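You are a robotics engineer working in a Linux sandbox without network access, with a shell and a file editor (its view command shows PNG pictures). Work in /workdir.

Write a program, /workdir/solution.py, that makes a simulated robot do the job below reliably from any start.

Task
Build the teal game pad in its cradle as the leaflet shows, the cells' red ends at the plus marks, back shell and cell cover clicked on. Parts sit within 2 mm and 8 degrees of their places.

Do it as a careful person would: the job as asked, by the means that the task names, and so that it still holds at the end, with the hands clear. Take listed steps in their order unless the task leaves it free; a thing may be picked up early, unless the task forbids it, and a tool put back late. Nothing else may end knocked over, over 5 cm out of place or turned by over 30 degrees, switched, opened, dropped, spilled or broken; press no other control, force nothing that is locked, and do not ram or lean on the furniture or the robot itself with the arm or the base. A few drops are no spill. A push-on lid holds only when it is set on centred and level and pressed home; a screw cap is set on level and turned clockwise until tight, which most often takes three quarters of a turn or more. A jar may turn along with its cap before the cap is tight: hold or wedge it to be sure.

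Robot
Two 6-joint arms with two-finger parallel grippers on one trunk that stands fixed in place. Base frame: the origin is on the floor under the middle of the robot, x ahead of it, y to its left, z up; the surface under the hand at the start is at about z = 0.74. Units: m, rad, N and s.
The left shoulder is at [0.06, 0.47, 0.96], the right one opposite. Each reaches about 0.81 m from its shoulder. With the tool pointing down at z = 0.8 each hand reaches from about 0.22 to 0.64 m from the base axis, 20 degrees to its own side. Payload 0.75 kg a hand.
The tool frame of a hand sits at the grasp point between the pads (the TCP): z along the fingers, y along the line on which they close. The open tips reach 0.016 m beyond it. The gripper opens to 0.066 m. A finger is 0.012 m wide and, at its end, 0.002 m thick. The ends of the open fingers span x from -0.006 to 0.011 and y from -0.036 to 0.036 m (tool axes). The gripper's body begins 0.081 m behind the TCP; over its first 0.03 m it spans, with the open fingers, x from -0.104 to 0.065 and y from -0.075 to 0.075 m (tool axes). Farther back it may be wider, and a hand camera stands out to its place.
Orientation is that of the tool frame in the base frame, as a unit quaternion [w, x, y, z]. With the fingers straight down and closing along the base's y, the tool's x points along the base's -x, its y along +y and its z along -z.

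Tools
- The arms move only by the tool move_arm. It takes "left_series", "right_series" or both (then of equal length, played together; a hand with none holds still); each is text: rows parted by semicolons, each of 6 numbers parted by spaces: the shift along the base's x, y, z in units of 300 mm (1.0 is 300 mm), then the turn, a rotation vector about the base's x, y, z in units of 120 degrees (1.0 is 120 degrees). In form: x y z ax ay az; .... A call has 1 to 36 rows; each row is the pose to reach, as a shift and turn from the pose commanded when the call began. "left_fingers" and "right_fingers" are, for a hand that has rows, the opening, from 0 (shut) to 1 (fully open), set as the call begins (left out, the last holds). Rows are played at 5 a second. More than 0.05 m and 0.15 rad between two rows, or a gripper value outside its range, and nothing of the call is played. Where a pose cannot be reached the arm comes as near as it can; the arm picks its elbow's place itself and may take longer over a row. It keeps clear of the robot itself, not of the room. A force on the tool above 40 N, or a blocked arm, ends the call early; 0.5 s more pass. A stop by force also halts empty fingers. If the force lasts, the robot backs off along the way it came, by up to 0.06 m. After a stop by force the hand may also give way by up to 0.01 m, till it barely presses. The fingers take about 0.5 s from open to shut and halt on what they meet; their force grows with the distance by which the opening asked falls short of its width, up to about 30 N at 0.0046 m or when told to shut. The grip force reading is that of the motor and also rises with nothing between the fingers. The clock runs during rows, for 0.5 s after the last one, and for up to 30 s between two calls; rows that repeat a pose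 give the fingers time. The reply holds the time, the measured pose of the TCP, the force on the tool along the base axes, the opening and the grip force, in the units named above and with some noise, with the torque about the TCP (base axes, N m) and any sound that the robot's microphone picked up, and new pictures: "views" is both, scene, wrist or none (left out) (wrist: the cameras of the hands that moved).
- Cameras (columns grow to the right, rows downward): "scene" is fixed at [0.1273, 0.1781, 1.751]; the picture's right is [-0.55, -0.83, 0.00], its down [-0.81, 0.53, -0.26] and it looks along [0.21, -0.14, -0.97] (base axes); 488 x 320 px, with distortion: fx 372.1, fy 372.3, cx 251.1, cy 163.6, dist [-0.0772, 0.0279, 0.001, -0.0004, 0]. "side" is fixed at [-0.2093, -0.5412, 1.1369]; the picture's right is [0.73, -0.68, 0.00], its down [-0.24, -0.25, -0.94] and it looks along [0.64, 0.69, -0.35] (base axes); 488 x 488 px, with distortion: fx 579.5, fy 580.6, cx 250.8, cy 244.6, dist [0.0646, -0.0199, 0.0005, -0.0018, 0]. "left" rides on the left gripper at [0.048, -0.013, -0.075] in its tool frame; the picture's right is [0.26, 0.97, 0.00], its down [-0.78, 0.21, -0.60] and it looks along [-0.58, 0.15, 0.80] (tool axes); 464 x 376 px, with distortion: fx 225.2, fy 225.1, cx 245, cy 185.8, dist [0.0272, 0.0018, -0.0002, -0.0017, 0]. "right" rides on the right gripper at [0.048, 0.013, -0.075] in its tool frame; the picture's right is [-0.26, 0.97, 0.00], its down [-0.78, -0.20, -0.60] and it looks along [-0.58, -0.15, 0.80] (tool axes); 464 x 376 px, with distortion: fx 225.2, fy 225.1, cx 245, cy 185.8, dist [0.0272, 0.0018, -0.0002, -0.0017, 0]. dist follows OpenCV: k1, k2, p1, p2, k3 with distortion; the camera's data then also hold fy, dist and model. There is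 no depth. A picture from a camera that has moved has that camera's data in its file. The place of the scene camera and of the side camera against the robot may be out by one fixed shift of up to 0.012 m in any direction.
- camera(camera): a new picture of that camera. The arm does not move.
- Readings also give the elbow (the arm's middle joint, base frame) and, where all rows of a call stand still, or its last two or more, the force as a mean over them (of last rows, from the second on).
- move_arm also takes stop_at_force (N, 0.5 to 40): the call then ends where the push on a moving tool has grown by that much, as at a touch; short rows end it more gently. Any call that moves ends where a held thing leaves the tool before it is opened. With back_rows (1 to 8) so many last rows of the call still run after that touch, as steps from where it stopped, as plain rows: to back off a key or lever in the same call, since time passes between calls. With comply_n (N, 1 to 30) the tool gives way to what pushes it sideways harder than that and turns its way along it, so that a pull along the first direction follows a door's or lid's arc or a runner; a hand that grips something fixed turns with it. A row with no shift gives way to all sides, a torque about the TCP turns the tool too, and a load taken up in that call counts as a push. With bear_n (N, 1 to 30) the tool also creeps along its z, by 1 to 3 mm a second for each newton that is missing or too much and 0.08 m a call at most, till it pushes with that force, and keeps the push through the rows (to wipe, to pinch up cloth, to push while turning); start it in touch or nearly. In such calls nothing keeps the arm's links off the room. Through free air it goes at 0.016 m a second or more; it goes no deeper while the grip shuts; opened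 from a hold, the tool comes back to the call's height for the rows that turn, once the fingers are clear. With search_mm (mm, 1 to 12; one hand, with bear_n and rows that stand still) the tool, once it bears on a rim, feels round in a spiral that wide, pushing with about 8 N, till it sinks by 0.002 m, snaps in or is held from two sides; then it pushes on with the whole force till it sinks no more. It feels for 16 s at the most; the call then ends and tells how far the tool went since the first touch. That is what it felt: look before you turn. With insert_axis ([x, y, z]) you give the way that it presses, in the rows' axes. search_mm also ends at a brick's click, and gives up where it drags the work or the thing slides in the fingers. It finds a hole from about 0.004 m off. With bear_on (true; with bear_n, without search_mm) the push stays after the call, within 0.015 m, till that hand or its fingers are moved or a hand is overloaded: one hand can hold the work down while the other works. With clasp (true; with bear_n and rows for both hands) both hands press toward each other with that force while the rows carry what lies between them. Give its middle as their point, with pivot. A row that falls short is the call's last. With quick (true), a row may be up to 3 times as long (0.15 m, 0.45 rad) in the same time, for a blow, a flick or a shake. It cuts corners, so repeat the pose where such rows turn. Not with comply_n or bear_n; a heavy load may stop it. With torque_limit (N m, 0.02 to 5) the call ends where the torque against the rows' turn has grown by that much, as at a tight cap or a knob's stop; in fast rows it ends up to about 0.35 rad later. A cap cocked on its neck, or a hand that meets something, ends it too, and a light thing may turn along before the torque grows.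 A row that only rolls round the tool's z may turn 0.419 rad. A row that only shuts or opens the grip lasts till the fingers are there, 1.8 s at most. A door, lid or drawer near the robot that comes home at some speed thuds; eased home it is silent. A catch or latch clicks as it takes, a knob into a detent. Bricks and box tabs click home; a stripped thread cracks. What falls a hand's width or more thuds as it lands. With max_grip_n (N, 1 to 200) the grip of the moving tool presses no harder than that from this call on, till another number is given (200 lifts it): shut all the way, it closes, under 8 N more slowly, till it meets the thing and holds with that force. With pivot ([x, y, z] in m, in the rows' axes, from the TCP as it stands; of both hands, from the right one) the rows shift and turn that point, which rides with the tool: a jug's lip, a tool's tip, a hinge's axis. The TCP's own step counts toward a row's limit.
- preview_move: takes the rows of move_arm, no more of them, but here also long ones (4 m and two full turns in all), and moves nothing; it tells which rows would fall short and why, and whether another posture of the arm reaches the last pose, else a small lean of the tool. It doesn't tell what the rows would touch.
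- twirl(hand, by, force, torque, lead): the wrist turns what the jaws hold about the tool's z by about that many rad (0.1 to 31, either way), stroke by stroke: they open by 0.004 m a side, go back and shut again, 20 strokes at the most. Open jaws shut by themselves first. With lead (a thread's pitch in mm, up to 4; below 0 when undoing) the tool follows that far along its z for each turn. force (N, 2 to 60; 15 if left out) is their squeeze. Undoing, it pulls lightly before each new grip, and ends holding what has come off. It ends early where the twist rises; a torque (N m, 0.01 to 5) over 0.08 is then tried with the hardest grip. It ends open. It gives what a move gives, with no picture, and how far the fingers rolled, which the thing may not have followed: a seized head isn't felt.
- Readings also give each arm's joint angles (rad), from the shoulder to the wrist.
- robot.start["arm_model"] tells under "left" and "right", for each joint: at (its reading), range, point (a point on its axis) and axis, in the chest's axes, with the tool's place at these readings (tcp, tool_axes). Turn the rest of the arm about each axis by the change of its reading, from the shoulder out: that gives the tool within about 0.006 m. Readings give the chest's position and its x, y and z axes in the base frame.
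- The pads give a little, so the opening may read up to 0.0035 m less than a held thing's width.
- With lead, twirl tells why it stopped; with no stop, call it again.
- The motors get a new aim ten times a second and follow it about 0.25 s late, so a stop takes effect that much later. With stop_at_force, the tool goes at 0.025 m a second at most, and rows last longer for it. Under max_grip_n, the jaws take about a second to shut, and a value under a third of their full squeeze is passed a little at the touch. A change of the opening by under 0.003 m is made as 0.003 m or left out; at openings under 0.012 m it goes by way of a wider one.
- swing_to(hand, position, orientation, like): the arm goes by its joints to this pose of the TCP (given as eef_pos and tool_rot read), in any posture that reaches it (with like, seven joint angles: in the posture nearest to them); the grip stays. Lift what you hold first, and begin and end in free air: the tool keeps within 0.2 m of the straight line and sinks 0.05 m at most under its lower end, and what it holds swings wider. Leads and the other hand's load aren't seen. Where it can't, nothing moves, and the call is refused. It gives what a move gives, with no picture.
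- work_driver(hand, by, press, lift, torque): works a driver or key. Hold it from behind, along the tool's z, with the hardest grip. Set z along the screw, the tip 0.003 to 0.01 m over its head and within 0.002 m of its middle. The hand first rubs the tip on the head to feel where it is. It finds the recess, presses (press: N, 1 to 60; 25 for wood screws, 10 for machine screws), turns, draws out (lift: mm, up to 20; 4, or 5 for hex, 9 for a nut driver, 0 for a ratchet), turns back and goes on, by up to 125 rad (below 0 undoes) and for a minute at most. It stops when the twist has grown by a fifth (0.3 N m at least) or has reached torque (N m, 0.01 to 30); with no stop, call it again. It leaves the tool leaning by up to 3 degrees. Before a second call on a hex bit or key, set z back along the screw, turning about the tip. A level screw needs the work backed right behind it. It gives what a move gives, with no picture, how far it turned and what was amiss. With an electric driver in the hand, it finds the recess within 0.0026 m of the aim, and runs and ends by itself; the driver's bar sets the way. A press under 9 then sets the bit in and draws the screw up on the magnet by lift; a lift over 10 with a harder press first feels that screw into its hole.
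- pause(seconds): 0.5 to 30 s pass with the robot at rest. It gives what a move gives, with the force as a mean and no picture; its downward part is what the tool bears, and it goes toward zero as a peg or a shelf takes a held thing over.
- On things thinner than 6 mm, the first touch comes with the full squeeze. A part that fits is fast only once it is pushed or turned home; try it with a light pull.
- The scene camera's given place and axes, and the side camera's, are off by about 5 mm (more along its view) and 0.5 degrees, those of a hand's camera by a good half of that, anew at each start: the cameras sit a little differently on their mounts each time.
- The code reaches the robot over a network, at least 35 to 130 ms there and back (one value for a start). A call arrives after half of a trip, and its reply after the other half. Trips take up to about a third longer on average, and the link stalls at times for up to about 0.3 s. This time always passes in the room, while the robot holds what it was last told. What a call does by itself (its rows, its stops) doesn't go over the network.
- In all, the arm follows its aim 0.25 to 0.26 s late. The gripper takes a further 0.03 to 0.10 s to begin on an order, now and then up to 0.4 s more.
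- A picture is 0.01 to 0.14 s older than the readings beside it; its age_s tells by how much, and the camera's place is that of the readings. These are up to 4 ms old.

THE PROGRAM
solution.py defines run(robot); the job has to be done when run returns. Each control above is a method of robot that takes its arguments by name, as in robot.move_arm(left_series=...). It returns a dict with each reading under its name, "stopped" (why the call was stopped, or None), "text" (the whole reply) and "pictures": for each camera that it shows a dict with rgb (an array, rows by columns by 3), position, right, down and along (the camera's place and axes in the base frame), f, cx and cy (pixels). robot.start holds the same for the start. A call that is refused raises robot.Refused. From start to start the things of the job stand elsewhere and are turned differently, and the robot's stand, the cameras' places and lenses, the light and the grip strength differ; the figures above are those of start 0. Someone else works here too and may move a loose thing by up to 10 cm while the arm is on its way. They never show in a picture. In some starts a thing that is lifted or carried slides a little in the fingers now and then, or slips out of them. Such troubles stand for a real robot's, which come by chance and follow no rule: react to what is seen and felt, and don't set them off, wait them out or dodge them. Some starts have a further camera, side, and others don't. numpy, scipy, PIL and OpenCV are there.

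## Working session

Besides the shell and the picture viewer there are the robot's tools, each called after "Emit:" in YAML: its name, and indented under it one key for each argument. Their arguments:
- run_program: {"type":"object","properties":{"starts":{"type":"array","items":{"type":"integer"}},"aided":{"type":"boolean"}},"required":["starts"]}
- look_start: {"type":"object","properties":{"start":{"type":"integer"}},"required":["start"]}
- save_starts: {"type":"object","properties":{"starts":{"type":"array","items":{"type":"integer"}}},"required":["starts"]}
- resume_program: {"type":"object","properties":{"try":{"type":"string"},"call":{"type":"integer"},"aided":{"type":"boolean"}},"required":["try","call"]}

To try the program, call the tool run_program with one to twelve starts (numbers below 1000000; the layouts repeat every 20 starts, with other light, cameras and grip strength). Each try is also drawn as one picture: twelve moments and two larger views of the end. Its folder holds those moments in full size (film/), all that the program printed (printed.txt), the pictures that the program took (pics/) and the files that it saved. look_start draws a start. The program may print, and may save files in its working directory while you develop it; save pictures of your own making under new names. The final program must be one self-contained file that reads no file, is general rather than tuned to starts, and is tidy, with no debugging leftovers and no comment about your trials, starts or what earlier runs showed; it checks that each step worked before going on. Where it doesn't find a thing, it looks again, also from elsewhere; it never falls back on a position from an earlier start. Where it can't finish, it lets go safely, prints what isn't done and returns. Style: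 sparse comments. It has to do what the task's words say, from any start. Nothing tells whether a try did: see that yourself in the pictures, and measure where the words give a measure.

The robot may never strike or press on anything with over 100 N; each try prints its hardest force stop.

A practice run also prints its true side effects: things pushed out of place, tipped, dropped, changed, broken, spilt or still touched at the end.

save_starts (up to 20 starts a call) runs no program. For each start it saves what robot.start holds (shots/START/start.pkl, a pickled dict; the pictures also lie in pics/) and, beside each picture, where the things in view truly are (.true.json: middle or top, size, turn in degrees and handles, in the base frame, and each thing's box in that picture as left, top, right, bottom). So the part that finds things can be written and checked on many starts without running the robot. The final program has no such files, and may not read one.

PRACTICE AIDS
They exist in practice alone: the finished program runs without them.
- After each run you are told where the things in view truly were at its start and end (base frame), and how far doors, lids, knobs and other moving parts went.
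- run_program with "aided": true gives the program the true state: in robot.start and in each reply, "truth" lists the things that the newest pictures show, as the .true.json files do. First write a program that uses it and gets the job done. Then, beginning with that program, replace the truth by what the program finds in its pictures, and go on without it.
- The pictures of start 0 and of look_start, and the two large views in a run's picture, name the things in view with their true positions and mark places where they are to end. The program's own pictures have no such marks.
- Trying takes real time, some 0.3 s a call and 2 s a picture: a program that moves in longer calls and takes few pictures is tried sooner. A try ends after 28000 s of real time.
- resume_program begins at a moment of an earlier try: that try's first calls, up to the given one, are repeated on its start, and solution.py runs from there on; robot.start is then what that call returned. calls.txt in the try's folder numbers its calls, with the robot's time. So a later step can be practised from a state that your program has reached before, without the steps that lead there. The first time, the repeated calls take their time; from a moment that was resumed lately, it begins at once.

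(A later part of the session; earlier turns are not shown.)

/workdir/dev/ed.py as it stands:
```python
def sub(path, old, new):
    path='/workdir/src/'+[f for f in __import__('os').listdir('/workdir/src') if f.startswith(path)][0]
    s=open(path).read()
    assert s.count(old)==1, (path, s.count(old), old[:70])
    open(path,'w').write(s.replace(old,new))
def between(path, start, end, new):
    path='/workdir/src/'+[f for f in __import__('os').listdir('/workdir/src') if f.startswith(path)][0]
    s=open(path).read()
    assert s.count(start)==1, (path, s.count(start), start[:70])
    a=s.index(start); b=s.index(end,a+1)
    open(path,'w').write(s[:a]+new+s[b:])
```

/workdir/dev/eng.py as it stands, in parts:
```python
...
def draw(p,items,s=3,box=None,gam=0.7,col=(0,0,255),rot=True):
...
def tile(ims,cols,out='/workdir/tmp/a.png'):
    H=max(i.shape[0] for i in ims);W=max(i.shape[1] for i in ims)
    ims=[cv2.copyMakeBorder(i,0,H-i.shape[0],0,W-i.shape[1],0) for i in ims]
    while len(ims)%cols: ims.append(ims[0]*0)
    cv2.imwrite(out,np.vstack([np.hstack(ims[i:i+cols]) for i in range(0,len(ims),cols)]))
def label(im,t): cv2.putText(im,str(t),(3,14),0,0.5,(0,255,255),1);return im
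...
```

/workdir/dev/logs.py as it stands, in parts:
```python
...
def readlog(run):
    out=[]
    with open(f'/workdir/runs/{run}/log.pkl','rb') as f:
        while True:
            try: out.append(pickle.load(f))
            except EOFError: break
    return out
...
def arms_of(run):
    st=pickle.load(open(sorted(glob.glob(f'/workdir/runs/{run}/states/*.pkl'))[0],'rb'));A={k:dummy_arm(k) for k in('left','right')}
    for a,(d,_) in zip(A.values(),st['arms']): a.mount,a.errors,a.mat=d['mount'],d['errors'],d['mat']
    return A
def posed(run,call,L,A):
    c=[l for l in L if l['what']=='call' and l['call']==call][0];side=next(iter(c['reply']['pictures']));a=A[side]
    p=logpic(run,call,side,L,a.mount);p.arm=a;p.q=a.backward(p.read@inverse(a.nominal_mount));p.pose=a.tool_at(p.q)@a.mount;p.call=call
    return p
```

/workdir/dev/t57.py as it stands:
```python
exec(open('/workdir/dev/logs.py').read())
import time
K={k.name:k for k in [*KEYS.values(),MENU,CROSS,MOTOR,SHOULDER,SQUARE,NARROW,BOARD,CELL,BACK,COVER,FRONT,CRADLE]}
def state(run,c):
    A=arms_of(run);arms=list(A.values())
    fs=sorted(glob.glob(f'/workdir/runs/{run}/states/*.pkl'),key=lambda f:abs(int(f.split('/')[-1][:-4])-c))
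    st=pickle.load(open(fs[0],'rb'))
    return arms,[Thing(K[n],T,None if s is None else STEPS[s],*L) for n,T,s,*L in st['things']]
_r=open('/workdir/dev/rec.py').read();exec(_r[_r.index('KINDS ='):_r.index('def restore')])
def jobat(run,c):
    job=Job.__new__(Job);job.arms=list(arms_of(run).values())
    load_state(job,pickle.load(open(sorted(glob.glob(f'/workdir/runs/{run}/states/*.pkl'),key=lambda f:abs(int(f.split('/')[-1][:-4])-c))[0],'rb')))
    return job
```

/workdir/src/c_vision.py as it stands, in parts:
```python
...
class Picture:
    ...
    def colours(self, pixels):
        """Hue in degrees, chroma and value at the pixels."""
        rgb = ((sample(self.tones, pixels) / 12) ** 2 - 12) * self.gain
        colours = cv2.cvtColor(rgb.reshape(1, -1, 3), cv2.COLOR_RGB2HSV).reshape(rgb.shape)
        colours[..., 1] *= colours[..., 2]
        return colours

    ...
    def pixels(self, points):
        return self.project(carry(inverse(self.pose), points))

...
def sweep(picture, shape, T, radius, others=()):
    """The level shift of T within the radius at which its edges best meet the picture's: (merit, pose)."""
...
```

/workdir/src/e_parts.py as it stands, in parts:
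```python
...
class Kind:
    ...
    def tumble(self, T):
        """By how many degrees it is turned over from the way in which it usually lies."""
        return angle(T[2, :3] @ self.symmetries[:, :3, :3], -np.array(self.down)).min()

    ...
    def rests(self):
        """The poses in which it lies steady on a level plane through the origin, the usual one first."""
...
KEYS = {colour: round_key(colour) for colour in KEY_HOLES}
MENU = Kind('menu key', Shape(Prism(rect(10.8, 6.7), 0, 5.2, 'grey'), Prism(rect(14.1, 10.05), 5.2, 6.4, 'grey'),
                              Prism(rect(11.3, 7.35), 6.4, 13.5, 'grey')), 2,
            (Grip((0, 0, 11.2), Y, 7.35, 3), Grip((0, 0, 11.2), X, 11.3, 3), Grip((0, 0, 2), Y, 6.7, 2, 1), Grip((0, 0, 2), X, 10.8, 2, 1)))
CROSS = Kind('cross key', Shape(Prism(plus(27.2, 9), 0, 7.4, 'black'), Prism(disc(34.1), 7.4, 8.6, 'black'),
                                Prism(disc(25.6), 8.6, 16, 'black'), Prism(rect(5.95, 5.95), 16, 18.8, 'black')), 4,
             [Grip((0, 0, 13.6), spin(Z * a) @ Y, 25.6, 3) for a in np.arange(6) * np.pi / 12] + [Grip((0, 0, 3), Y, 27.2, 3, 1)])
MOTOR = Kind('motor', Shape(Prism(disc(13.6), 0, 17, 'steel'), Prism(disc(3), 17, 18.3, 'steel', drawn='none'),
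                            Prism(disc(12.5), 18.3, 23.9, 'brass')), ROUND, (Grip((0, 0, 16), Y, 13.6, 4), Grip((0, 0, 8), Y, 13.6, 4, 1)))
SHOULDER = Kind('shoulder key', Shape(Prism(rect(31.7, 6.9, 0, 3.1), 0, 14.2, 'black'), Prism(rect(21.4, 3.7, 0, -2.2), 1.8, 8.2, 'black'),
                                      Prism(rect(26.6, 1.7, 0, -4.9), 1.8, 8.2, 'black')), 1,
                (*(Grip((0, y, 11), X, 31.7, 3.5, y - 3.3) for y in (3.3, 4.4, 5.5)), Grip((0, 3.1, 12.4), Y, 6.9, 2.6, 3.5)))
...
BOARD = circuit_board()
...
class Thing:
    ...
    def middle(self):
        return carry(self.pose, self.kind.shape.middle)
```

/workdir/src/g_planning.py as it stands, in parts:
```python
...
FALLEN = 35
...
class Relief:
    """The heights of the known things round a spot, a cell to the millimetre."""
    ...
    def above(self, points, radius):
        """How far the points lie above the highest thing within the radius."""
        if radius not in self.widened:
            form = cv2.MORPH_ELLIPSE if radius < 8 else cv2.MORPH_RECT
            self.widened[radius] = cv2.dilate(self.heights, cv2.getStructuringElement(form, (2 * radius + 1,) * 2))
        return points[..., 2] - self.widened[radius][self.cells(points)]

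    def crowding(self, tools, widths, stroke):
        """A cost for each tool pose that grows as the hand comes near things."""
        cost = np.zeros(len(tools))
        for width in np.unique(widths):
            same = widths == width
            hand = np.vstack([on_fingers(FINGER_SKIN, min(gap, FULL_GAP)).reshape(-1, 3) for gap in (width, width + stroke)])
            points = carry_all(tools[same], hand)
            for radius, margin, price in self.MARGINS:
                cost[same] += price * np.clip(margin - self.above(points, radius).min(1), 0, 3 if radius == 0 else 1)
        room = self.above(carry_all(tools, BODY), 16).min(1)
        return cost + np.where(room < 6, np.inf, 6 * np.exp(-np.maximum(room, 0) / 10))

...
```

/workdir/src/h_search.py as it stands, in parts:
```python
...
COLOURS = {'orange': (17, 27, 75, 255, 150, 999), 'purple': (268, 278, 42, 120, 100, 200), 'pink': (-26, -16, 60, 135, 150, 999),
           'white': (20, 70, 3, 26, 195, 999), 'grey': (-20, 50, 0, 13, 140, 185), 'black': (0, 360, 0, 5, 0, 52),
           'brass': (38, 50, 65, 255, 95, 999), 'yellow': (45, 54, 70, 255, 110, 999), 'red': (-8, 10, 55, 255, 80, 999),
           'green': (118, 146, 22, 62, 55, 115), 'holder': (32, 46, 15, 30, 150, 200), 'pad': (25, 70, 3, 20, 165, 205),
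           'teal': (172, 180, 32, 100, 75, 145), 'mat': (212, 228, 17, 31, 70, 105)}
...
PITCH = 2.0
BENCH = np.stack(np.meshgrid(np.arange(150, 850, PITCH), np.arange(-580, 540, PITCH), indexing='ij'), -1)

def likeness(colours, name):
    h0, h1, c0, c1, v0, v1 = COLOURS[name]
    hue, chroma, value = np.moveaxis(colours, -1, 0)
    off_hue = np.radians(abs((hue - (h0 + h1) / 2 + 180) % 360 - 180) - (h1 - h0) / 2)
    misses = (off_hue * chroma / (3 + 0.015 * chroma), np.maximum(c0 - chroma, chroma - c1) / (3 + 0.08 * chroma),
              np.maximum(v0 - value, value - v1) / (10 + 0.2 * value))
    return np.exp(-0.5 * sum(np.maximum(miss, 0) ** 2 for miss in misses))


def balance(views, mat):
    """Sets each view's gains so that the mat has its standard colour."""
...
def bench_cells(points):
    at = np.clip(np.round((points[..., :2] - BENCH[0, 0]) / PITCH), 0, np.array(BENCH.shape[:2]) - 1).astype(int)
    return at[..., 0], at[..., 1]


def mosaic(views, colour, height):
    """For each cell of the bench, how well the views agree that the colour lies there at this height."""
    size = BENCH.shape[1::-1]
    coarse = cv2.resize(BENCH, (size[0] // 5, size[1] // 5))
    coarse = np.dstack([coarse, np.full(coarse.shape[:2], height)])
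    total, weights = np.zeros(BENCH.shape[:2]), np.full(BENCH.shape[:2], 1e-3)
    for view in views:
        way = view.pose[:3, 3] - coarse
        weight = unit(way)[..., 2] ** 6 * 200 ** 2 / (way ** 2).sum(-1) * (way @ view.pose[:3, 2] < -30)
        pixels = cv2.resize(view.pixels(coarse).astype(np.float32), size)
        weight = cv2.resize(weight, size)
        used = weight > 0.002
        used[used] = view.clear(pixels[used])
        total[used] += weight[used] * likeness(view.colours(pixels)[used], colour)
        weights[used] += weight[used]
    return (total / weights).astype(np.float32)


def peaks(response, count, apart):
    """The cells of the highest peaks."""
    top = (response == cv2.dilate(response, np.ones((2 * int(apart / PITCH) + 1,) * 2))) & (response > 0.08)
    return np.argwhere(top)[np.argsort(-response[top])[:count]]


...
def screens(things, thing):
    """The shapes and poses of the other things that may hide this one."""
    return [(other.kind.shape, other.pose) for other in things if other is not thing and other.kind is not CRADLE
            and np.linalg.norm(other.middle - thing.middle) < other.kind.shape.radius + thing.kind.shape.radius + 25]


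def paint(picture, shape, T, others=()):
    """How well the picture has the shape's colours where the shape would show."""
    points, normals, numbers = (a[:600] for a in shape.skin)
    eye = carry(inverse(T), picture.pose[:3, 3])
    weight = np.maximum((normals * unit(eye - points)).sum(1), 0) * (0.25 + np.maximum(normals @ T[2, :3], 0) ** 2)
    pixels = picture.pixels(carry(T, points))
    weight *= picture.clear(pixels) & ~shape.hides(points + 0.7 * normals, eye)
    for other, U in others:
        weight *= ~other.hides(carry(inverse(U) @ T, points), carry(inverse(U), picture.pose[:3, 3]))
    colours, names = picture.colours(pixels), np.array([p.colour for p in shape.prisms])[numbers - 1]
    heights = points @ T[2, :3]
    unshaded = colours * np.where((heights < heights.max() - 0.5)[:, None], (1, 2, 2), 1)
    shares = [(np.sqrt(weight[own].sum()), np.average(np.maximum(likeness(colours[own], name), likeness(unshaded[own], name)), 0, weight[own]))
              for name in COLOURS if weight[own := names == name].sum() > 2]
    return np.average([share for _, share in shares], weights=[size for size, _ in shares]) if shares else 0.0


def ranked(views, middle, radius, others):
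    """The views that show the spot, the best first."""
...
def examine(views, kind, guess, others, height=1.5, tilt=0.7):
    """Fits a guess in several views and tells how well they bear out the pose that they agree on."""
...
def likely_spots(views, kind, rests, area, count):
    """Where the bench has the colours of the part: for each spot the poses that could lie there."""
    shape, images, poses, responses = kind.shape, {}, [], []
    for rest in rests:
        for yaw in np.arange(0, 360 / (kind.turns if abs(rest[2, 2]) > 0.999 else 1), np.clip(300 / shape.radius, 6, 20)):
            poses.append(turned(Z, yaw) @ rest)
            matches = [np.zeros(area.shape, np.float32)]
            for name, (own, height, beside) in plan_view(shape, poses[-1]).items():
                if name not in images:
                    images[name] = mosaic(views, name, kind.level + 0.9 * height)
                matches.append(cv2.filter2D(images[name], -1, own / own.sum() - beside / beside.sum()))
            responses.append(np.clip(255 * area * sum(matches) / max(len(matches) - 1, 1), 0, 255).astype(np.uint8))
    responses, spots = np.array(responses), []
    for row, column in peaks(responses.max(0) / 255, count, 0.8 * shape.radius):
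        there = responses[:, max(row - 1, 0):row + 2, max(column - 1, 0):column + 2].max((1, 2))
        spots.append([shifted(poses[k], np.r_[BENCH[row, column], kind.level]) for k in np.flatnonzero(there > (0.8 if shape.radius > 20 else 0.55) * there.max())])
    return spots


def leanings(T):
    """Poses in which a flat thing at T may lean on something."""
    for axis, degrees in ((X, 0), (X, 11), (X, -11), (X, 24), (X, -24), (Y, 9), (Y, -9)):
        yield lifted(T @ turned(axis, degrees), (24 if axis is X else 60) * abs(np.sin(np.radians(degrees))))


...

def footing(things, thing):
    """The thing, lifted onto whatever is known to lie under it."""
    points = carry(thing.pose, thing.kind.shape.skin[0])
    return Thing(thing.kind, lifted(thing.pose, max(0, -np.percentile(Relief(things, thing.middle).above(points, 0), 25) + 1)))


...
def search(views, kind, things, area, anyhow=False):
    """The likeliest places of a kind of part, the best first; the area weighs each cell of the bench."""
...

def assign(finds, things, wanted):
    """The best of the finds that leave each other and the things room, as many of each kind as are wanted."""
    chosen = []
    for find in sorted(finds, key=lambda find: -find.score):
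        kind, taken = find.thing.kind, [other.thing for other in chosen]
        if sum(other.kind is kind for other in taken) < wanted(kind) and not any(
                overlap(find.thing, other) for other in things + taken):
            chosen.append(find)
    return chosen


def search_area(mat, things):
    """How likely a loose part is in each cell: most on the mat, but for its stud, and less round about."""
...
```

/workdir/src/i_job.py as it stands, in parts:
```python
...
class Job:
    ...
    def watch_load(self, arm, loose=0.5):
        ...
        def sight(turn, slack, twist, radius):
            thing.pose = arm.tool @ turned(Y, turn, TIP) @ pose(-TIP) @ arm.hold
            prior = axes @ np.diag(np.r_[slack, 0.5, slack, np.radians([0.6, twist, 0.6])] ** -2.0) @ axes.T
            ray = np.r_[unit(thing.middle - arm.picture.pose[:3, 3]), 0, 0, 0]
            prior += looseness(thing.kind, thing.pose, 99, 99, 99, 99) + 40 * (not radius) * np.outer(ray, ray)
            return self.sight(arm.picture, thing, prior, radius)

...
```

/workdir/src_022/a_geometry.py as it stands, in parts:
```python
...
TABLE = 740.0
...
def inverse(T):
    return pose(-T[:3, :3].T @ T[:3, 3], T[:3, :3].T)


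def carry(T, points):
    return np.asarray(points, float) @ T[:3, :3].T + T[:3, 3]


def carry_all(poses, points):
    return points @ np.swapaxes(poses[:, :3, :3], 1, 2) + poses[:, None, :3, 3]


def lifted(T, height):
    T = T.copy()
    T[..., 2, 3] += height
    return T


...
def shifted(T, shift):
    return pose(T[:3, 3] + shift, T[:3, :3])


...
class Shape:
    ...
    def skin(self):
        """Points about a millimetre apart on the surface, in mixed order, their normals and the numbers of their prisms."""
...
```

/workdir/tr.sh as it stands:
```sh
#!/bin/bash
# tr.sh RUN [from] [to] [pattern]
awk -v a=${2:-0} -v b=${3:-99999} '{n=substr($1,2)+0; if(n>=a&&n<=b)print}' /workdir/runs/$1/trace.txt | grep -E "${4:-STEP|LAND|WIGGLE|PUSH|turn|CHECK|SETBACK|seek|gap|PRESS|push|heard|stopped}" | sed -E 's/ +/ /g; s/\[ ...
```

```bash
cd /workdir && python - <<'EOF'
exec(open('dev/ed.py').read())
sub('h',"""def likeness(colours, name):
    h0, h1, c0, c1, v0, v1 = COLOURS[name]
""","""def shade_at(way):
    \"\"\"How dark the hand's shadow may make a spot that lies this far from the camera.\"\"\"
    return np.clip((way ** 2).sum(-1) / 205 ** 2, 0.5, 1)


def likeness(colours, name, shade=1.0):
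    h0, h1, c0, c1, v0, v1 = COLOURS[name]
    c0, v0 = c0 * shade, v0 * shade
""")
sub('h',"""        total[used] += weight[used] * likeness(view.colours(pixels)[used], colour)
""","""        total[used] += weight[used] * likeness(view.colours(pixels)[used], colour, cv2.resize(shade_at(way), size)[used])
""")
between('h',"    heights = points @ T[2, :3]\n","    return np.average([share","""    heights = points @ T[2, :3]
    shade = np.where(heights < heights.max() - 0.5, 0.5, 1) * shade_at(eye - points)
    shares = [(np.sqrt(weight[own].sum()), np.average(likeness(colours[own], name, shade[own]), 0, weight[own]))
              for name in COLOURS if weight[own := names == name].sum() > 2]
""")
sub('i',"40 * (not radius) * np.outer(ray, ray)","40 * np.outer(ray, ray)")
EOF
python dev/t74.py | cut -c1-120; cat det.sh dev/det.py dev/sets.py; for r in 022_start47 022_start54 022_start49 022_start48 022_start50; do echo $r; W=140 ./tr.sh $r 0 320 "seek|SETBACK"; done
```

```text
47 136 purple key 0.48 sup [0.66 0.3  0.63 0.58 0.62] paint [1.   0.85 0.83 0.86 0.77] top [273  37 170] [272  66 139] [
47 179 white key 0.36 sup [0.69 0.65 0.88 0.8  0.84] paint [0.13 0.39 0.88 0.87 0.82] top [223   4  95] [228   1 102] [ 
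47 287 menu key 0.43 sup [0.84 0.74 0.65 0.56 0.76] paint [0.69 0.59 0.48 0.61 0.58] top [ 30   3 108] [ 31   5 148] [ 2
47 360 motor 0.39 sup [0.55 0.58 0.44 0.66 0.66] paint [0.06 0.28 0.7  0.95 0.82] top [32 16 18] [36 22 24] [40 65 77] [
47 400 shoulder key 0.1 sup [0.28 0.36 0.33 0.46 0.34] paint [0.07 0.02 0.4  0.04 0.03] top [31 21 35] [29 39 87] [217  
47 448 shoulder key 0.15 sup [0.19 0.29 0.46 0.18 0.17] paint [0.1  0.03 0.66 0.03 0.  ] top [37 16 26] [29 36 87] [350 
48 110 purple key 0.44 sup [0.52 0.55 0.68 0.57 0.72] paint [0.97 0.83 0.77 0.92 0.8 ] top [272  29  99] [273  59 104] [
48 131 white key 0.41 sup [0.71 0.69 0.83 0.75 0.82] paint [0.99 0.99 0.95 0.89 0.88] top [ 32  12 124] [ 28  10 125] [ 
48 152 menu key 0.43 sup [0.87 0.55 0.78 0.78 0.7 ] paint [0.81 0.6  0.59 0.46 0.57] top [353   4 135] [ 35   4 105] [ 2
48 207 menu key 0.31 sup [0.65 0.6  0.75 0.48 0.54] paint [0.6  0.66 0.56 0.55 0.57] top [19  2 81] [ 21   8 152] [ 19  
49 122 purple key 0.44 sup [0.65 0.61 0.7  0.74 0.74] paint [0.97 0.88 0.85 0.95 0.86] top [271  36  90] [282  23  98] [
49 209 menu key 0.33 sup [0.71 0.7  0.86 0.78 0.78] paint [0.72 0.63 0.51 0.69 0.62] top [34  5 77] [24  6 99] [ 24   5 
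49 311 motor 0.02 sup [0.49 0.44 0.38 0.48 0.38] paint [0.05 0.01 0.04 0.05 0.03] top [ 28   9 179] [178  25  78] [177  
53 191 white key 0.47 sup [0.65 0.72 0.81] paint [1.   1.   0.94] top [ 33  16 122] [ 35  13 155] [ 38  18 168]
53 227 menu key 0.47 sup [0.89 0.84 0.74 0.78 0.69] paint [0.65 0.52 0.55 0.61 0.64] top [ 32   4 173] [ 44   4 178] [ 2
53 279 menu key 0.45 sup [0.88 0.78 0.81 0.75 0.66] paint [0.41 0.55 0.41 0.58 0.59] top [273   2 175] [ 41   5 178] [ 3
cd /workdir; export OMP_NUM_THREADS=1; (python dev/det.py "SETS[0::2]" > tmp/m0.txt 2>&1 &  python dev/det.py "SETS[1::2]" > tmp/m1.txt 2>&1; wait); cat tmp/m0.txt tmp/m1.txt
exec(open('/workdir/dev/sets.py').read())
LOG=[]
def trace(*a):
    if a[0]=='found': LOG.append(a[1:])
GROUPS=[[BACK], [BOARD, SQUARE, COVER], [NARROW, CELL, CROSS], [SHOULDER, MOTOR, MENU, *KEYS.values()]]
def detect(s,thr=.48):
    V,S,mid,_=dataset(s);truth=refs(s);t0=time.time();things=[Thing(FRONT,S),Thing(CRADLE,S)]
    LOG.clear();F=find_parts(V,mid,things,GROUPS)
    print('start',s,round(time.time()-t0),'s',flush=True)
    for k in sum(GROUPS,[]):
        r=[f for f in F if f.thing.kind is k];tr=[t for t in truth if t.kind is k]
        missed=any(min([np.linalg.norm(o.middle-f.thing.middle) for f in r]+[99])>10 for o in tr)
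        l=[l for l in LOG if l[0]==k.name][0]
        if missed or len(r)<needed(k) or min(f.score for f in r)<thr or any('*' not in x and float(x[:4])>.42 for x in l[1:]): print('   ',*l,'MISSED '+str([t.middle.round() for t in tr]) if missed else '')
    return V,things+[f.thing for f in F]
if __name__=='__main__':
    for s in eval(sys.argv[1]): detect(s)
exec(open('/workdir/dev/sv.py').read().split("if __name__")[0]);_o=ortho
exec(open('/workdir/dev/cal9.py').read().split("if __name__")[0].split('\n',1)[1]);ortho=_o
import os
SETS=[20,21,22,23,24,25,26,28,29,31,'013_start46','014_start41','014_start112','014_start118','014_start201','014_start212','014_start218']
def all_truth(s):
    out={}
    for f in glob.glob(f'/workdir/shots/{s%20}/pics/*.true.json'):
        for t in json.load(open(f))['things']: out[(t['name'],tuple(t['centre']))]=t
    return list(out.values())
def dataset(s):
    if isinstance(s,int):
        arms,V,S=calibrated(s);V=[p for p in V if p.tag in('survey','shell')];n=s
        for k,p in enumerate(V): p.call=k
    else:
        arms,V,S,_=survey_of(s);S=S['front'];n=int(s.split('start')[1])
    balance(V,np.array([500,0]));mid,bare=find_mat(V);balance(V,mid)
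    return V,S,mid,truth_things(all_truth(n))
def refs(s):
    return [Thing(KINDS[n],T) for n,T in pickle.load(open(f'/workdir/tmp/ref_{s}.pkl','rb'))]
022_start47
[71] SETBACK the orange key is not where it was
[74] seek orange key 60
[80] seek orange key 170 0.72@[334. -177. 748.] up1.00
[183] seek menu key 60 0.22@[334. -56. 747.] up1.00
[189] seek menu key 170 0.22@[334. -56. 747.] up1.00 0.03@[275. -201. 744.] up0.33
[207] seek menu key 999 0.31@[671. 41. 748.] up0.43 0.28@[675. 137. 747.] up0.32
[210] seek menu key 60 0.50@[501. -211. 747.] up1.00
[242] seek menu key 60 0.26@[668. 18. 746.] up0.32 0.23@[672. 38. 746.] up0.26
[250] seek menu key 170 0.30@[669. -59. 744.] up0.35 0.28@[666. 19. 750.] up0.28
[267] seek menu key 999 0.54@[334. -57. 748.] up1.00 0.32@[665. -118. 744.] up0.32
022_start54
[62] SETBACK the pink key is not where it was
[65] seek pink key 60 0.35@[347. 22. 746.] up1.00
[71] seek pink key 170 0.35@[347. 23. 746.] up1.00
[88] seek pink key 999 0.51@[346. 22. 746.] up-0.26
[88] SETBACK the pink key cannot be reached
[91] seek pink key 60 0.45@[345. 23. 748.] up-0.29
[91] SETBACK the pink key cannot be reached
[94] seek pink key 60 0.46@[345. 23. 748.] up-0.29
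[94] SETBACK the pink key cannot be reached
022_start49
[311] SETBACK the motor is not in its seat
[314] seek motor 60 0.24@[433. 28. 765.] up0.04 0.16@[415. 37. 763.] up-0.03
[320] seek motor 170 0.40@[429. 27. 767.] up0.23 0.16@[309. 3. 755.] up0.07
022_start48
[160] SETBACK the menu key slid in the fingers
[181] SETBACK the menu key slid in the fingers
[210] seek cross key 60 0.42@[699. -254. 746.] up1.00
[222] SETBACK the grip on the cross key failed
[226] seek cross key 60 0.41@[700. -253. 746.] up1.00
[236] seek cross key 170 0.43@[700. -253. 747.] up1.00
[254] seek cross key 999 0.44@[700. -253. 747.] up1.00
[257] seek cross key 60 0.42@[700. -253. 747.] up1.00
[308] SETBACK the motor slid in the fingers
022_start50
[105] SETBACK the orange key is not where it was
[108] seek orange key 60 0.00@[385. -54. 748.] up1.00
[114] seek orange key 170 0.79@[385. -54. 748.] up1.00
[299] SETBACK the grip on the cross key failed
[302] seek cross key 60 0.53@[489. -217. 746.] up1.00
```

```bash
cd /workdir && cat > dev/t75.py <<'EOF'
exec(open('/workdir/dev/t57.py').read())
CASES=[('022_start47',181,183,MENU,(334,-56)),('022_start54',63,65,KEYS['pink'],(346,22)),('022_start54',89,91,KEYS['pink'],(346,22)),('022_start49',312,314,MOTOR,(430,27)),
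 ('022_start48',208,210,CROSS,(699,-254)),('022_start47',401,403,SHOULDER,None),('022_start47',449,451,SHOULDER,None),('022_start47',240,242,MENU,(668,18)),('022_start47',487,489,SHOULDER,None),('023_start513',127,129,SHOULDER,(402,-58))]
def case(run,a,b,kind,at):
    L=readlog(run);A=arms_of(run);sts=sorted(int(f.split('/')[-1][:-4]) for f in glob.glob(f'/workdir/runs/{run}/states/*.pkl'))
    job=jobat(run,max(s for s in sts if s<a))
    if at is None: at=job.last_seen[kind][:2]
    job.things=[t for t in job.things if not(t.kind is kind and not t.step and np.linalg.norm(t.middle[:2]-at)<40)]
    V=[posed(run,c['call'],L,A) for c in L if c['what']=='call' and a<=c['call']<=b and c['reply'].get('pictures')]
    balance(V,job.mat);return job,V,np.array(at)
if __name__=='__main__':
  ims=[]
  for i in eval(sys.argv[1]):
    run,a,b,kind,at=CASES[i];job,V,at=case(*CASES[i]);t0=time.time()
    area=search_area(job.mat,[t for t in job.things if t.local is None])*(np.linalg.norm(BENCH-at,axis=2)<60)
    out=[]
    for anyhow in (False,True):
        F=search(V,kind,job.things,area,anyhow);out+=F
        print(i,run[-3:],kind.name,anyhow,*[f'{f.score:.2f}@{f.thing.middle.round()} t{kind.tumble(f.thing.pose):.0f} {np.array([s.support for s in f.sightings])}' for f in F[:2]],round(time.time()-t0,1))
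    f=max(out,key=lambda f:f.score) if out else None
    for v in V[:3]:
        m=v.pixels(f.thing.middle if f else np.r_[at,745]);ims.append(label(draw(v,[(kind.shape,inverse(v.pose)@f.thing.pose)] if f else [],3,np.r_[m-40,m+40],.6),f'{i}'))
  tile(ims,6)
EOF
python dev/t75.py "range(10)"
```

```text
0 t47 menu key False 0.25@[334. -57. 747.] t0 [0.57 0.65 0.51] 0.5
0 t47 menu key True 0.28@[334. -56. 747.] t3 [0.59 0.67 0.56] 2.3
1 t54 pink key False 0.38@[348.  22. 747.] t0 [0.37 0.46 0.35] 0.5
1 t54 pink key True 0.38@[347.  22. 746.] t1 [0.37 0.49 0.43] 1.5
2 t54 pink key False 0.29@[343.  23. 748.] t0 [0.41 0.31 0.25] 0.2
2 t54 pink key True 0.47@[345.  23. 748.] t107 [0.55 0.65 0.55] 1.2
3 t49 motor False 0.05@[392.  60. 752.] t0 [0.14 0.14 0.13] 0.8
3 t49 motor True 0.20@[418.  35. 768.] t91 [0.28 0.28 0.39] 0.13@[382.  41. 743.] t90 [0.21 0.36 0.2 ] 2.2
4 t48 cross key False 0.42@[ 699. -254.  747.] t0 [0.6  0.65 0.59] 0.5
4 t48 cross key True 0.42@[ 699. -254.  746.] t1 [0.61 0.65 0.61] 1.6
5 t47 shoulder key False 0.37@[531.  55. 746.] t0 [0.55 0.37 0.33] 0.00@[508. 113. 747.] t0 [0.12 0.08 0.32] 0.8
5 t47 shoulder key True 0.65@[532.  55. 740.] t94 [0.82 0.85 0.83] 0.06@[503. 111. 747.] t89 [0.29 0.25] 4.5
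6 t47 shoulder key False 0.56@[523.  36. 746.] t1 [0.57 0.54 0.75] 0.41@[535.  55. 747.] t1 [0.43 0.47 0.47] 1.2
6 t47 shoulder key True 0.57@[523.  36. 745.] t1 [0.76 0.6  0.76] 0.56@[534.  56. 742.] t83 [0.73 0.78 0.69] 6.5
7 t47 menu key False 0.23@[667.  17. 747.] t0 [0.35 0.34] 0.20@[667. -18. 747.] t0 [0.3 0.3] 0.8
7 t47 menu key True 0.26@[668. -40. 746.] t73 [0.43 0.43] 0.24@[667.  20. 748.] t70 [0.45 0.43] 4.0
8 t47 shoulder key False 0.39@[533.  59. 745.] t1 [0.47 0.42 0.44] 0.25@[503.  46. 753.] t1 [0.8  0.59 0.27] 1.5
8 t47 shoulder key True 0.58@[533.  59. 741.] t95 [0.81 0.73 0.83] 0.11@[530. 112. 748.] t10 [0.42 0.37 0.23] 5.6
9 513 shoulder key False 0.46@[400. -61. 746.] t1 [0.45 0.61 0.75] 0.00@[423. -76. 747.] t0 [0.39 0.38] 0.9
9 513 shoulder key True 0.47@[400. -61. 746.] t2 [0.44 0.63 0.79] 0.09@[395. -59. 757.] t25 [0.23 0.3  0.26] 4.4
```

View /workdir/tmp/a.png

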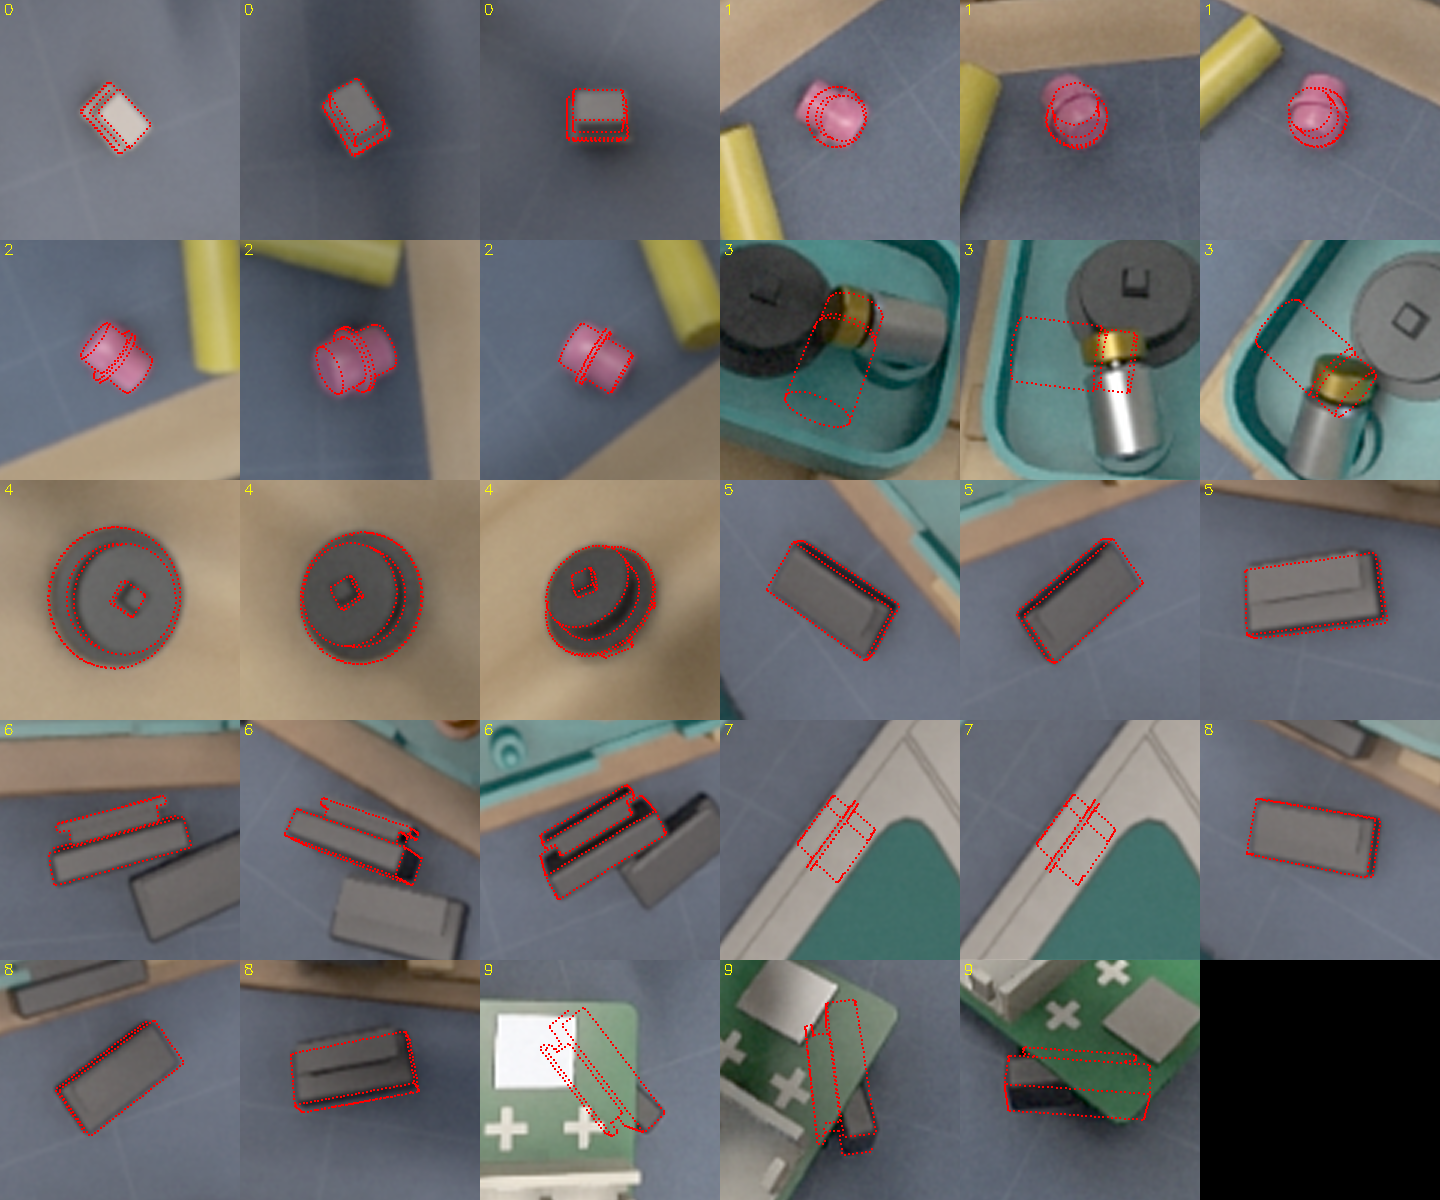

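```bash
cd /workdir && cat > dev/t76.py <<'EOF'
exec(open('/workdir/dev/t75.py').read().replace("'__main__'","'x'"))
for run in ('022_start47','022_start50','023_start510'):
    L=readlog(run);A=arms_of(run);job=jobat(run,50)
    cs=[c['call'] for c in L if c['what']=='call' and c['reply'].get('pictures')]
    cs=[c for c in cs if c<49][::2]+[c for c in cs if 180<c<200]
    V=[posed(run,c,L,A) for c in cs];balance(V,job.mat)
    for side in ('left','right'):
        print(run,side)
        for v in V:
            if v.arm.side!=side: continue
            g=np.log(v.gain);im=v.smooth;f=np.median(im[(cv2.erode(v.masked,np.ones((15,15)))>0)],0)
            print('  ',v.call,'gain %.2f r-g %.2f b-g %.2f'%(g[1],g[0]-g[1],g[2]-g[1]),'mean',im.mean((0,1)).round(),'finger',f.round(),(np.log(f)-np.log(f[1])).round(2))
EOF
python dev/t76.py | head -48
```

```text
022_start47 left
   10 gain 0.10 r-g -0.01 b-g -0.03 mean [69. 68. 67.] finger [14. 12. 11.] [ 0.12  0.   -0.1 ]
   12 gain 0.10 r-g -0.03 b-g -0.01 mean [73. 71. 65.] finger [19. 18. 16.] [ 0.07  0.   -0.11]
   14 gain 0.14 r-g -0.02 b-g -0.02 mean [66. 68. 67.] finger [16. 16. 15.] [ 0.05  0.   -0.03]
   16 gain 0.06 r-g -0.02 b-g -0.00 mean [58. 63. 64.] finger [14. 14. 13.] [ 0.05  0.   -0.03]
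   20 gain 0.02 r-g -0.02 b-g -0.00 mean [56. 63. 64.] finger [21. 20. 19.] [ 0.02  0.   -0.04]
   22 gain -0.07 r-g -0.03 b-g 0.01 mean [56. 65. 70.] finger [22. 22. 23.] [0.02 0.   0.05]
   24 gain 0.09 r-g -0.03 b-g -0.00 mean [57. 61. 62.] finger [14. 13. 12.] [ 0.06  0.   -0.05]
   34 gain 0.17 r-g -0.02 b-g -0.02 mean [66. 62. 58.] finger [16. 15. 14.] [ 0.07  0.   -0.06]
   36 gain 0.07 r-g -0.01 b-g -0.00 mean [55. 55. 55.] finger [11. 11. 10.] [ 0.07  0.   -0.02]
   38 gain 0.36 r-g -0.02 b-g -0.02 mean [64. 64. 61.] finger [19. 17. 15.] [ 0.1   0.   -0.12]
   191 gain 0.26 r-g -0.03 b-g -0.01 mean [64. 59. 53.] finger [16. 14. 13.] [ 0.09  0.   -0.07]
   192 gain 0.20 r-g -0.03 b-g -0.02 mean [71. 66. 62.] finger [17. 16. 17.] [0.03 0.   0.03]
   193 gain 0.26 r-g -0.01 b-g -0.04 mean [56. 54. 54.] finger [16. 15. 15.] [ 0.09  0.   -0.01]
   194 gain 0.40 r-g -0.01 b-g -0.06 mean [46. 45. 47.] finger [15. 14. 13.] [ 0.09  0.   -0.03]
   195 gain 0.12 r-g -0.01 b-g -0.02 mean [56. 54. 53.] finger [18. 16. 16.] [ 0.09  0.   -0.05]
   196 gain 0.17 r-g -0.03 b-g 0.00 mean [61. 62. 60.] finger [18. 16. 15.] [ 0.1   0.   -0.08]
   197 gain 0.22 r-g -0.03 b-g 0.01 mean [52. 60. 60.] finger [17. 16. 14.] [ 0.08  0.   -0.1 ]
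022_start47 right
   3 gain -0.15 r-g -0.08 b-g 0.06 mean [83. 70. 60.] finger [13. 12. 12.] [ 0.1   0.   -0.02]
   5 gain 0.02 r-g -0.08 b-g 0.06 mean [93. 81. 70.] finger [17. 14. 12.] [ 0.18  0.   -0.13]
   7 gain 0.05 r-g -0.07 b-g 0.05 mean [72. 70. 67.] finger [15. 13. 12.] [ 0.11  0.   -0.11]
   27 gain 0.19 r-g -0.07 b-g 0.05 mean [58. 57. 54.] finger [19. 17. 15.] [ 0.09  0.   -0.11]
   29 gain 0.03 r-g -0.07 b-g 0.06 mean [62. 64. 60.] finger [16. 16. 15.] [ 0.03  0.   -0.06]
   31 gain 0.13 r-g -0.07 b-g 0.07 mean [50. 56. 55.] finger [17. 15. 13.] [ 0.13  0.   -0.13]
   41 gain -0.05 r-g -0.08 b-g 0.08 mean [84. 78. 71.] finger [25. 21. 18.] [ 0.14  0.   -0.18]
   43 gain 0.06 r-g -0.05 b-g 0.11 mean [101.  89.  78.] finger [23. 19. 16.] [ 0.17  0.   -0.2 ]
   45 gain 0.06 r-g -0.05 b-g 0.11 mean [101.  90.  80.] finger [22. 18. 16.] [ 0.19  0.   -0.14]
   47 gain -0.04 r-g -0.08 b-g 0.06 mean [81. 71. 63.] finger [12. 11. 11.] [0.08 0.   0.04]
   181 gain 0.14 r-g -0.07 b-g 0.05 mean [56. 52. 50.] finger [18. 16. 15.] [ 0.11  0.   -0.06]
   182 gain 0.02 r-g -0.08 b-g 0.06 mean [54. 49. 47.] finger [16. 15. 14.] [ 0.08  0.   -0.04]
   183 gain 0.03 r-g -0.07 b-g 0.06 mean [60. 59. 58.] finger [12. 10. 10.] [ 0.14  0.   -0.03]
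   184 gain 0.25 r-g -0.07 b-g 0.05 mean [55. 47. 42.] finger [16. 14. 12.] [ 0.14  0.   -0.1 ]
   185 gain 0.21 r-g -0.07 b-g 0.05 mean [54. 46. 41.] finger [15. 13. 12.] [ 0.17  0.   -0.08]
   186 gain 0.17 r-g -0.08 b-g 0.05 mean [63. 58. 56.] finger [15. 13. 13.] [ 0.12  0.   -0.05]
   187 gain 0.01 r-g -0.08 b-g 0.06 mean [59. 61. 64.] finger [19. 17. 16.] [ 0.1   0.   -0.05]
   188 gain 0.09 r-g -0.08 b-g 0.06 mean [60. 60. 59.] finger [19. 18. 18.] [ 0.04  0.   -0.04]
   189 gain 0.20 r-g -0.07 b-g 0.05 mean [55. 54. 51.] finger [20. 19. 19.] [ 0.05  0.   -0.01]
   199 gain 0.13 r-g -0.08 b-g 0.06 mean [63. 68. 65.] finger [22. 18. 15.] [ 0.19  0.   -0.17]
022_start50 left
   10 gain -0.09 r-g -0.00 b-g -0.00 mean [78. 74. 69.] finger [19. 18. 17.] [ 0.1   0.   -0.04]
   12 gain -0.03 r-g -0.01 b-g 0.02 mean [78. 74. 66.] finger [21. 20. 18.] [ 0.06  0.   -0.08]
   14 gain 0.10 r-g -0.00 b-g 0.01 mean [64. 66. 65.] finger [16. 15. 14.] [ 0.07  0.   -0.08]
   16 gain -0.08 r-g -0.01 b-g 0.02 mean [67. 72. 70.] finger [18. 17. 16.] [ 0.03  0.   -0.09]
   20 gain -0.13 r-g -0.03 b-g 0.04 mean [66. 76. 77.] finger [25. 24. 22.] [ 0.03  0.   -0.09]
   22 gain -0.06 r-g -0.01 b-g 0.02 mean [56. 66. 67.] finger [18. 18. 17.] [ 0.02  0.   -0.05]
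   24 gain -0.07 r-g -0.01 b-g 0.02 mean [67. 72. 71.] finger [18. 18. 16.] [ 0.04  0.   -0.1 ]
   34 gain 0.02 r-g -0.01 b-g 0.00 mean [69. 67. 64.] finger [18. 16. 15.] [ 0.06  0.   -0.12]Exception ignored on flushing sys.stdout:
BrokenPipeError: [Errno 32] Broken pipe
```

```bash
cd /workdir && cat > dev/t76.py <<'EOF'
exec(open('/workdir/dev/t75.py').read().replace("'__main__'","'x'"))
job,V,at=case(*CASES[0]);kind=MENU
area=search_area(job.mat,[t for t in job.things if t.local is None])*(np.linalg.norm(BENCH-at,axis=2)<60)
f=search(V,kind,job.things,area,True)[0];T=f.thing.pose
print(job.mat,area[bench_cells(f.thing.middle)])
for v in V: print(paint(v,kind.shape,T),v.colours(v.pixels(carry(T,[(0,0,13.5),(3,0,13.5),(0,3.7,10),(0,-3.7,10),(5.6,0,10),(-5.6,0,10),(15,15,0)]))).round().tolist())
EOF
python dev/t76.py
```

```text
[466.   4.] 1.0
0.8139001619768025 [[32.0, 4.0, 192.0], [31.0, 5.0, 193.0], [217.0, 5.0, 160.0], [7.0, 2.0, 133.0], [20.0, 1.0, 185.0], [26.0, 6.0, 97.0], [219.0, 31.0, 114.0]]
2.5990383007885322e-05 [[219.0, 6.0, 72.0], [215.0, 8.0, 72.0], [219.0, 7.0, 63.0], [217.0, 10.0, 62.0], [218.0, 11.0, 54.0], [216.0, 7.0, 69.0], [220.0, 19.0, 57.0]]
0.08201615991133006 [[231.0, 4.0, 83.0], [222.0, 5.0, 85.0], [242.0, 3.0, 32.0], [226.0, 7.0, 79.0], [218.0, 10.0, 62.0], [227.0, 4.0, 73.0], [220.0, 19.0, 56.0]]
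```

```bash
cd /workdir && python - <<'EOF'
exec(open('dev/ed.py').read())
between('h',"    off_hue = np.radians","              np.maximum(v0","""    off_hue = np.sin(np.radians(np.minimum(abs((hue - (h0 + h1) / 2 + 180) % 360 - 180) - (h1 - h0) / 2, 90)))
    misses = (off_hue * chroma / (9 - 6 * shade + 0.015 * chroma), np.maximum(c0 - chroma, chroma - c1) / (3 + 0.08 * chroma),
""")
between('h',"    responses, spots = np.array(responses), []","def leanings","""    reach = 1 if len(rests) == 1 else round(0.7 * shape.radius / PITCH)
    responses, spots = np.pad(responses, ((0, 0), (reach, reach), (reach, reach))), []
    shifts = PITCH * (np.argwhere(np.ones((2 * reach + 1,) * 2)) - reach)
    for row, column in peaks(responses.max(0)[reach:-reach, reach:-reach] / 255, count, 0.8 * shape.radius):
        there = responses[:, row:row + 2 * reach + 1, column:column + 2 * reach + 1].reshape(len(poses), -1)
        spots.append([shifted(poses[k], np.r_[BENCH[row, column] + shifts[there[k].argmax()], kind.level])
                      for k in np.flatnonzero(there.max(1) > (0.8 if shape.radius > 20 else 0.55) * there.max())])
    return spots


""")
between('h',"def footing(things, thing):","def assign(","""def agreement(views, shape, T, others):
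    \"\"\"A quick measure of how well the views bear out a guess.\"\"\"
    checks = [(view, *sweep(view, shape, T, 4, others)) for view in views[:3]]
    return np.mean([edges * np.sqrt(paint(view, shape, U, others)) for view, edges, U in checks])


def promise(views, kind, guesses, things, anyhow):
    \"\"\"A quick test of the guesses for one spot: (merit, the guesses in order, the views and the things that screen it).\"\"\"
    shape = kind.shape
    if anyhow:
        relief = Relief(things, guesses[0][:3, 3])
        guesses = [lifted(T, rise) for T in guesses for rise in dict.fromkeys((relief.footing(shape, T), TABLE - kind.level))]
    thing = Thing(kind, guesses[0])
    if kind is BOARD:
        guesses = [U for T in guesses for U in leanings(T)]
    others = screens(things, thing)
    good = ranked(views, thing.middle, shape.radius, others)[:4]
    if not good:
        return 0.0, [], good, others
    swept = [T for _, T in sorted((sweep(good[0], shape, T, 4 + shape.radius / 8, others) for T in guesses), key=lambda item: -item[0])]
    return agreement(good, shape, swept[0], others), swept, good, others


def search(views, kind, things, area, anyhow=False):
    \"\"\"The likeliest places of a kind of part, the best first; the area weighs each cell of the bench.

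    It looks for parts that lie the usual way on their level, or else for those that lie anyhow and on anything.\"\"\"
    shape, found = kind.shape, []
    spots = likely_spots(views, kind, kind.rests if anyhow else kind.rests[:1], area, 4 if shape.radius > 60 else 12 if shape.radius > 20 else 40)
    for _, guesses, good, others in sorted((promise(views, kind, spot, things, anyhow) for spot in spots), key=lambda item: -item[0])[:7]:
        if anyhow:
            guesses = sorted(guesses[:45], key=lambda T: -agreement(good, shape, T, others))
        for T in guesses[:min(6 + 4 * anyhow, 1 + len(guesses) // 5 + 3 * anyhow)]:
            raised = carry(T, shape.corners)[:, 2].min() > kind.level + 1
            found.append(examine(good, kind, T, others, *((8, 8) if raised or kind is BOARD else (1.5, 0.7))))
            if found[-1].score < 0.15:
                break
    for find in found:
        sunk = max(TABLE - 3.5 - carry(find.thing.pose, shape.corners)[:, 2].min(), 0)
        find.score *= area[bench_cells(find.thing.middle)] * (0.92 if kind.tumble(find.thing.pose) > FALLEN else 1) / (1 + sunk / 8)
    return assign(found, things, lambda kind: len(found))


""")
sub('g','''    def crowding(self''','''    def footing(self, shape, T):
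        """How far the shape must be lifted from T to lie on what is there."""
        return max(0.0, -np.percentile(self.above(carry(T, shape.skin[0][:400]), 0), 12))

    def clash(self, shape, poses):
        """A cost for each pose in which the shape would come down on something."""
        points = carry_all(poses, shape.skin[0][:400]) * (1, 1, 0) + Z * TABLE
        return 30 * (self.above(points, 3) < -1).any(1)

    def crowding(self''')
EOF
python dev/t75.py "range(10)"
```

```text
0 t47 menu key False 0.46@[334. -57. 747.] t0 [0.57 0.65 0.51] 0.4
0 t47 menu key True 0.48@[334. -57. 747.] t1 [0.45 0.66 0.5 ] 2.2
1 t54 pink key False 0.38@[348.  22. 747.] t0 [0.37 0.46 0.35] 0.5
1 t54 pink key True 0.59@[346.  22. 747.] t106 [0.66 0.64 0.66] 1.9
2 t54 pink key False 0.29@[343.  23. 748.] t0 [0.41 0.31 0.25] 0.2
2 t54 pink key True 0.51@[345.  23. 748.] t106 [0.54 0.65 0.52] 1.7
3 t49 motor False 0.08@[464.  49. 751.] t0 [0.22 0.23 0.22] 0.06@[391.  60. 752.] t0 [0.15 0.14 0.11] 0.7
3 t49 motor True 0.53@[429.  27. 768.] t79 [0.63 0.7  0.66] 0.22@[434.  44. 777.] t104 [0.39 0.44 0.28] 4.9
4 t48 cross key False 0.42@[ 699. -254.  747.] t0 [0.6  0.65 0.59] 0.5
4 t48 cross key True 0.42@[ 699. -254.  747.] t0 [0.6  0.65 0.59] 2.4
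5 t47 shoulder key False 0.37@[531.  55. 746.] t0 [0.55 0.37 0.33] 0.00@[499. 113. 747.] t0 [0.11 0.14 0.34] 0.8
5 t47 shoulder key True 0.68@[532.  55. 743.] t89 [0.78 0.83 0.85] 0.00@[459.   6. 768.] t90 [0.42 0.56 0.4 ] 6.9
6 t47 shoulder key False 0.56@[523.  36. 746.] t1 [0.57 0.54 0.75] 0.41@[535.  55. 747.] t1 [0.43 0.47 0.47] 1.0
6 t47 shoulder key True 0.54@[534.  56. 743.] t90 [0.61 0.73 0.53] 0.54@[523.  36. 747.] t2 [0.5  0.61 0.74] 10.7
7 t47 menu key False 0.24@[667.  17. 747.] t0 [0.35 0.34] 0.20@[667. -18. 747.] t0 [0.3 0.3] 0.8
7 t47 menu key True 0.27@[667. -37. 748.] t72 [0.4  0.46] 0.24@[667.  17. 747.] t0 [0.35 0.34] 5.8
8 t47 shoulder key False 0.39@[533.  59. 745.] t1 [0.47 0.42 0.44] 0.25@[503.  46. 753.] t1 [0.8  0.58 0.26] 1.7
8 t47 shoulder key True 0.60@[532.  58. 744.] t89 [0.62 0.79 0.67] 0.36@[503.  45. 779.] t5 [0.71 0.51 0.38] 10.1
9 513 shoulder key False 0.33@[397. -62. 747.] t0 [0.44 0.47 0.51] 0.02@[421. -77. 748.] t0 [0.33 0.45] 0.7
9 513 shoulder key True 0.42@[404. -46. 744.] t90 [0.67 0.63 0.52] 0.10@[421. -42. 769.] t33 [0.51 0.53 0.18] 6.2
```

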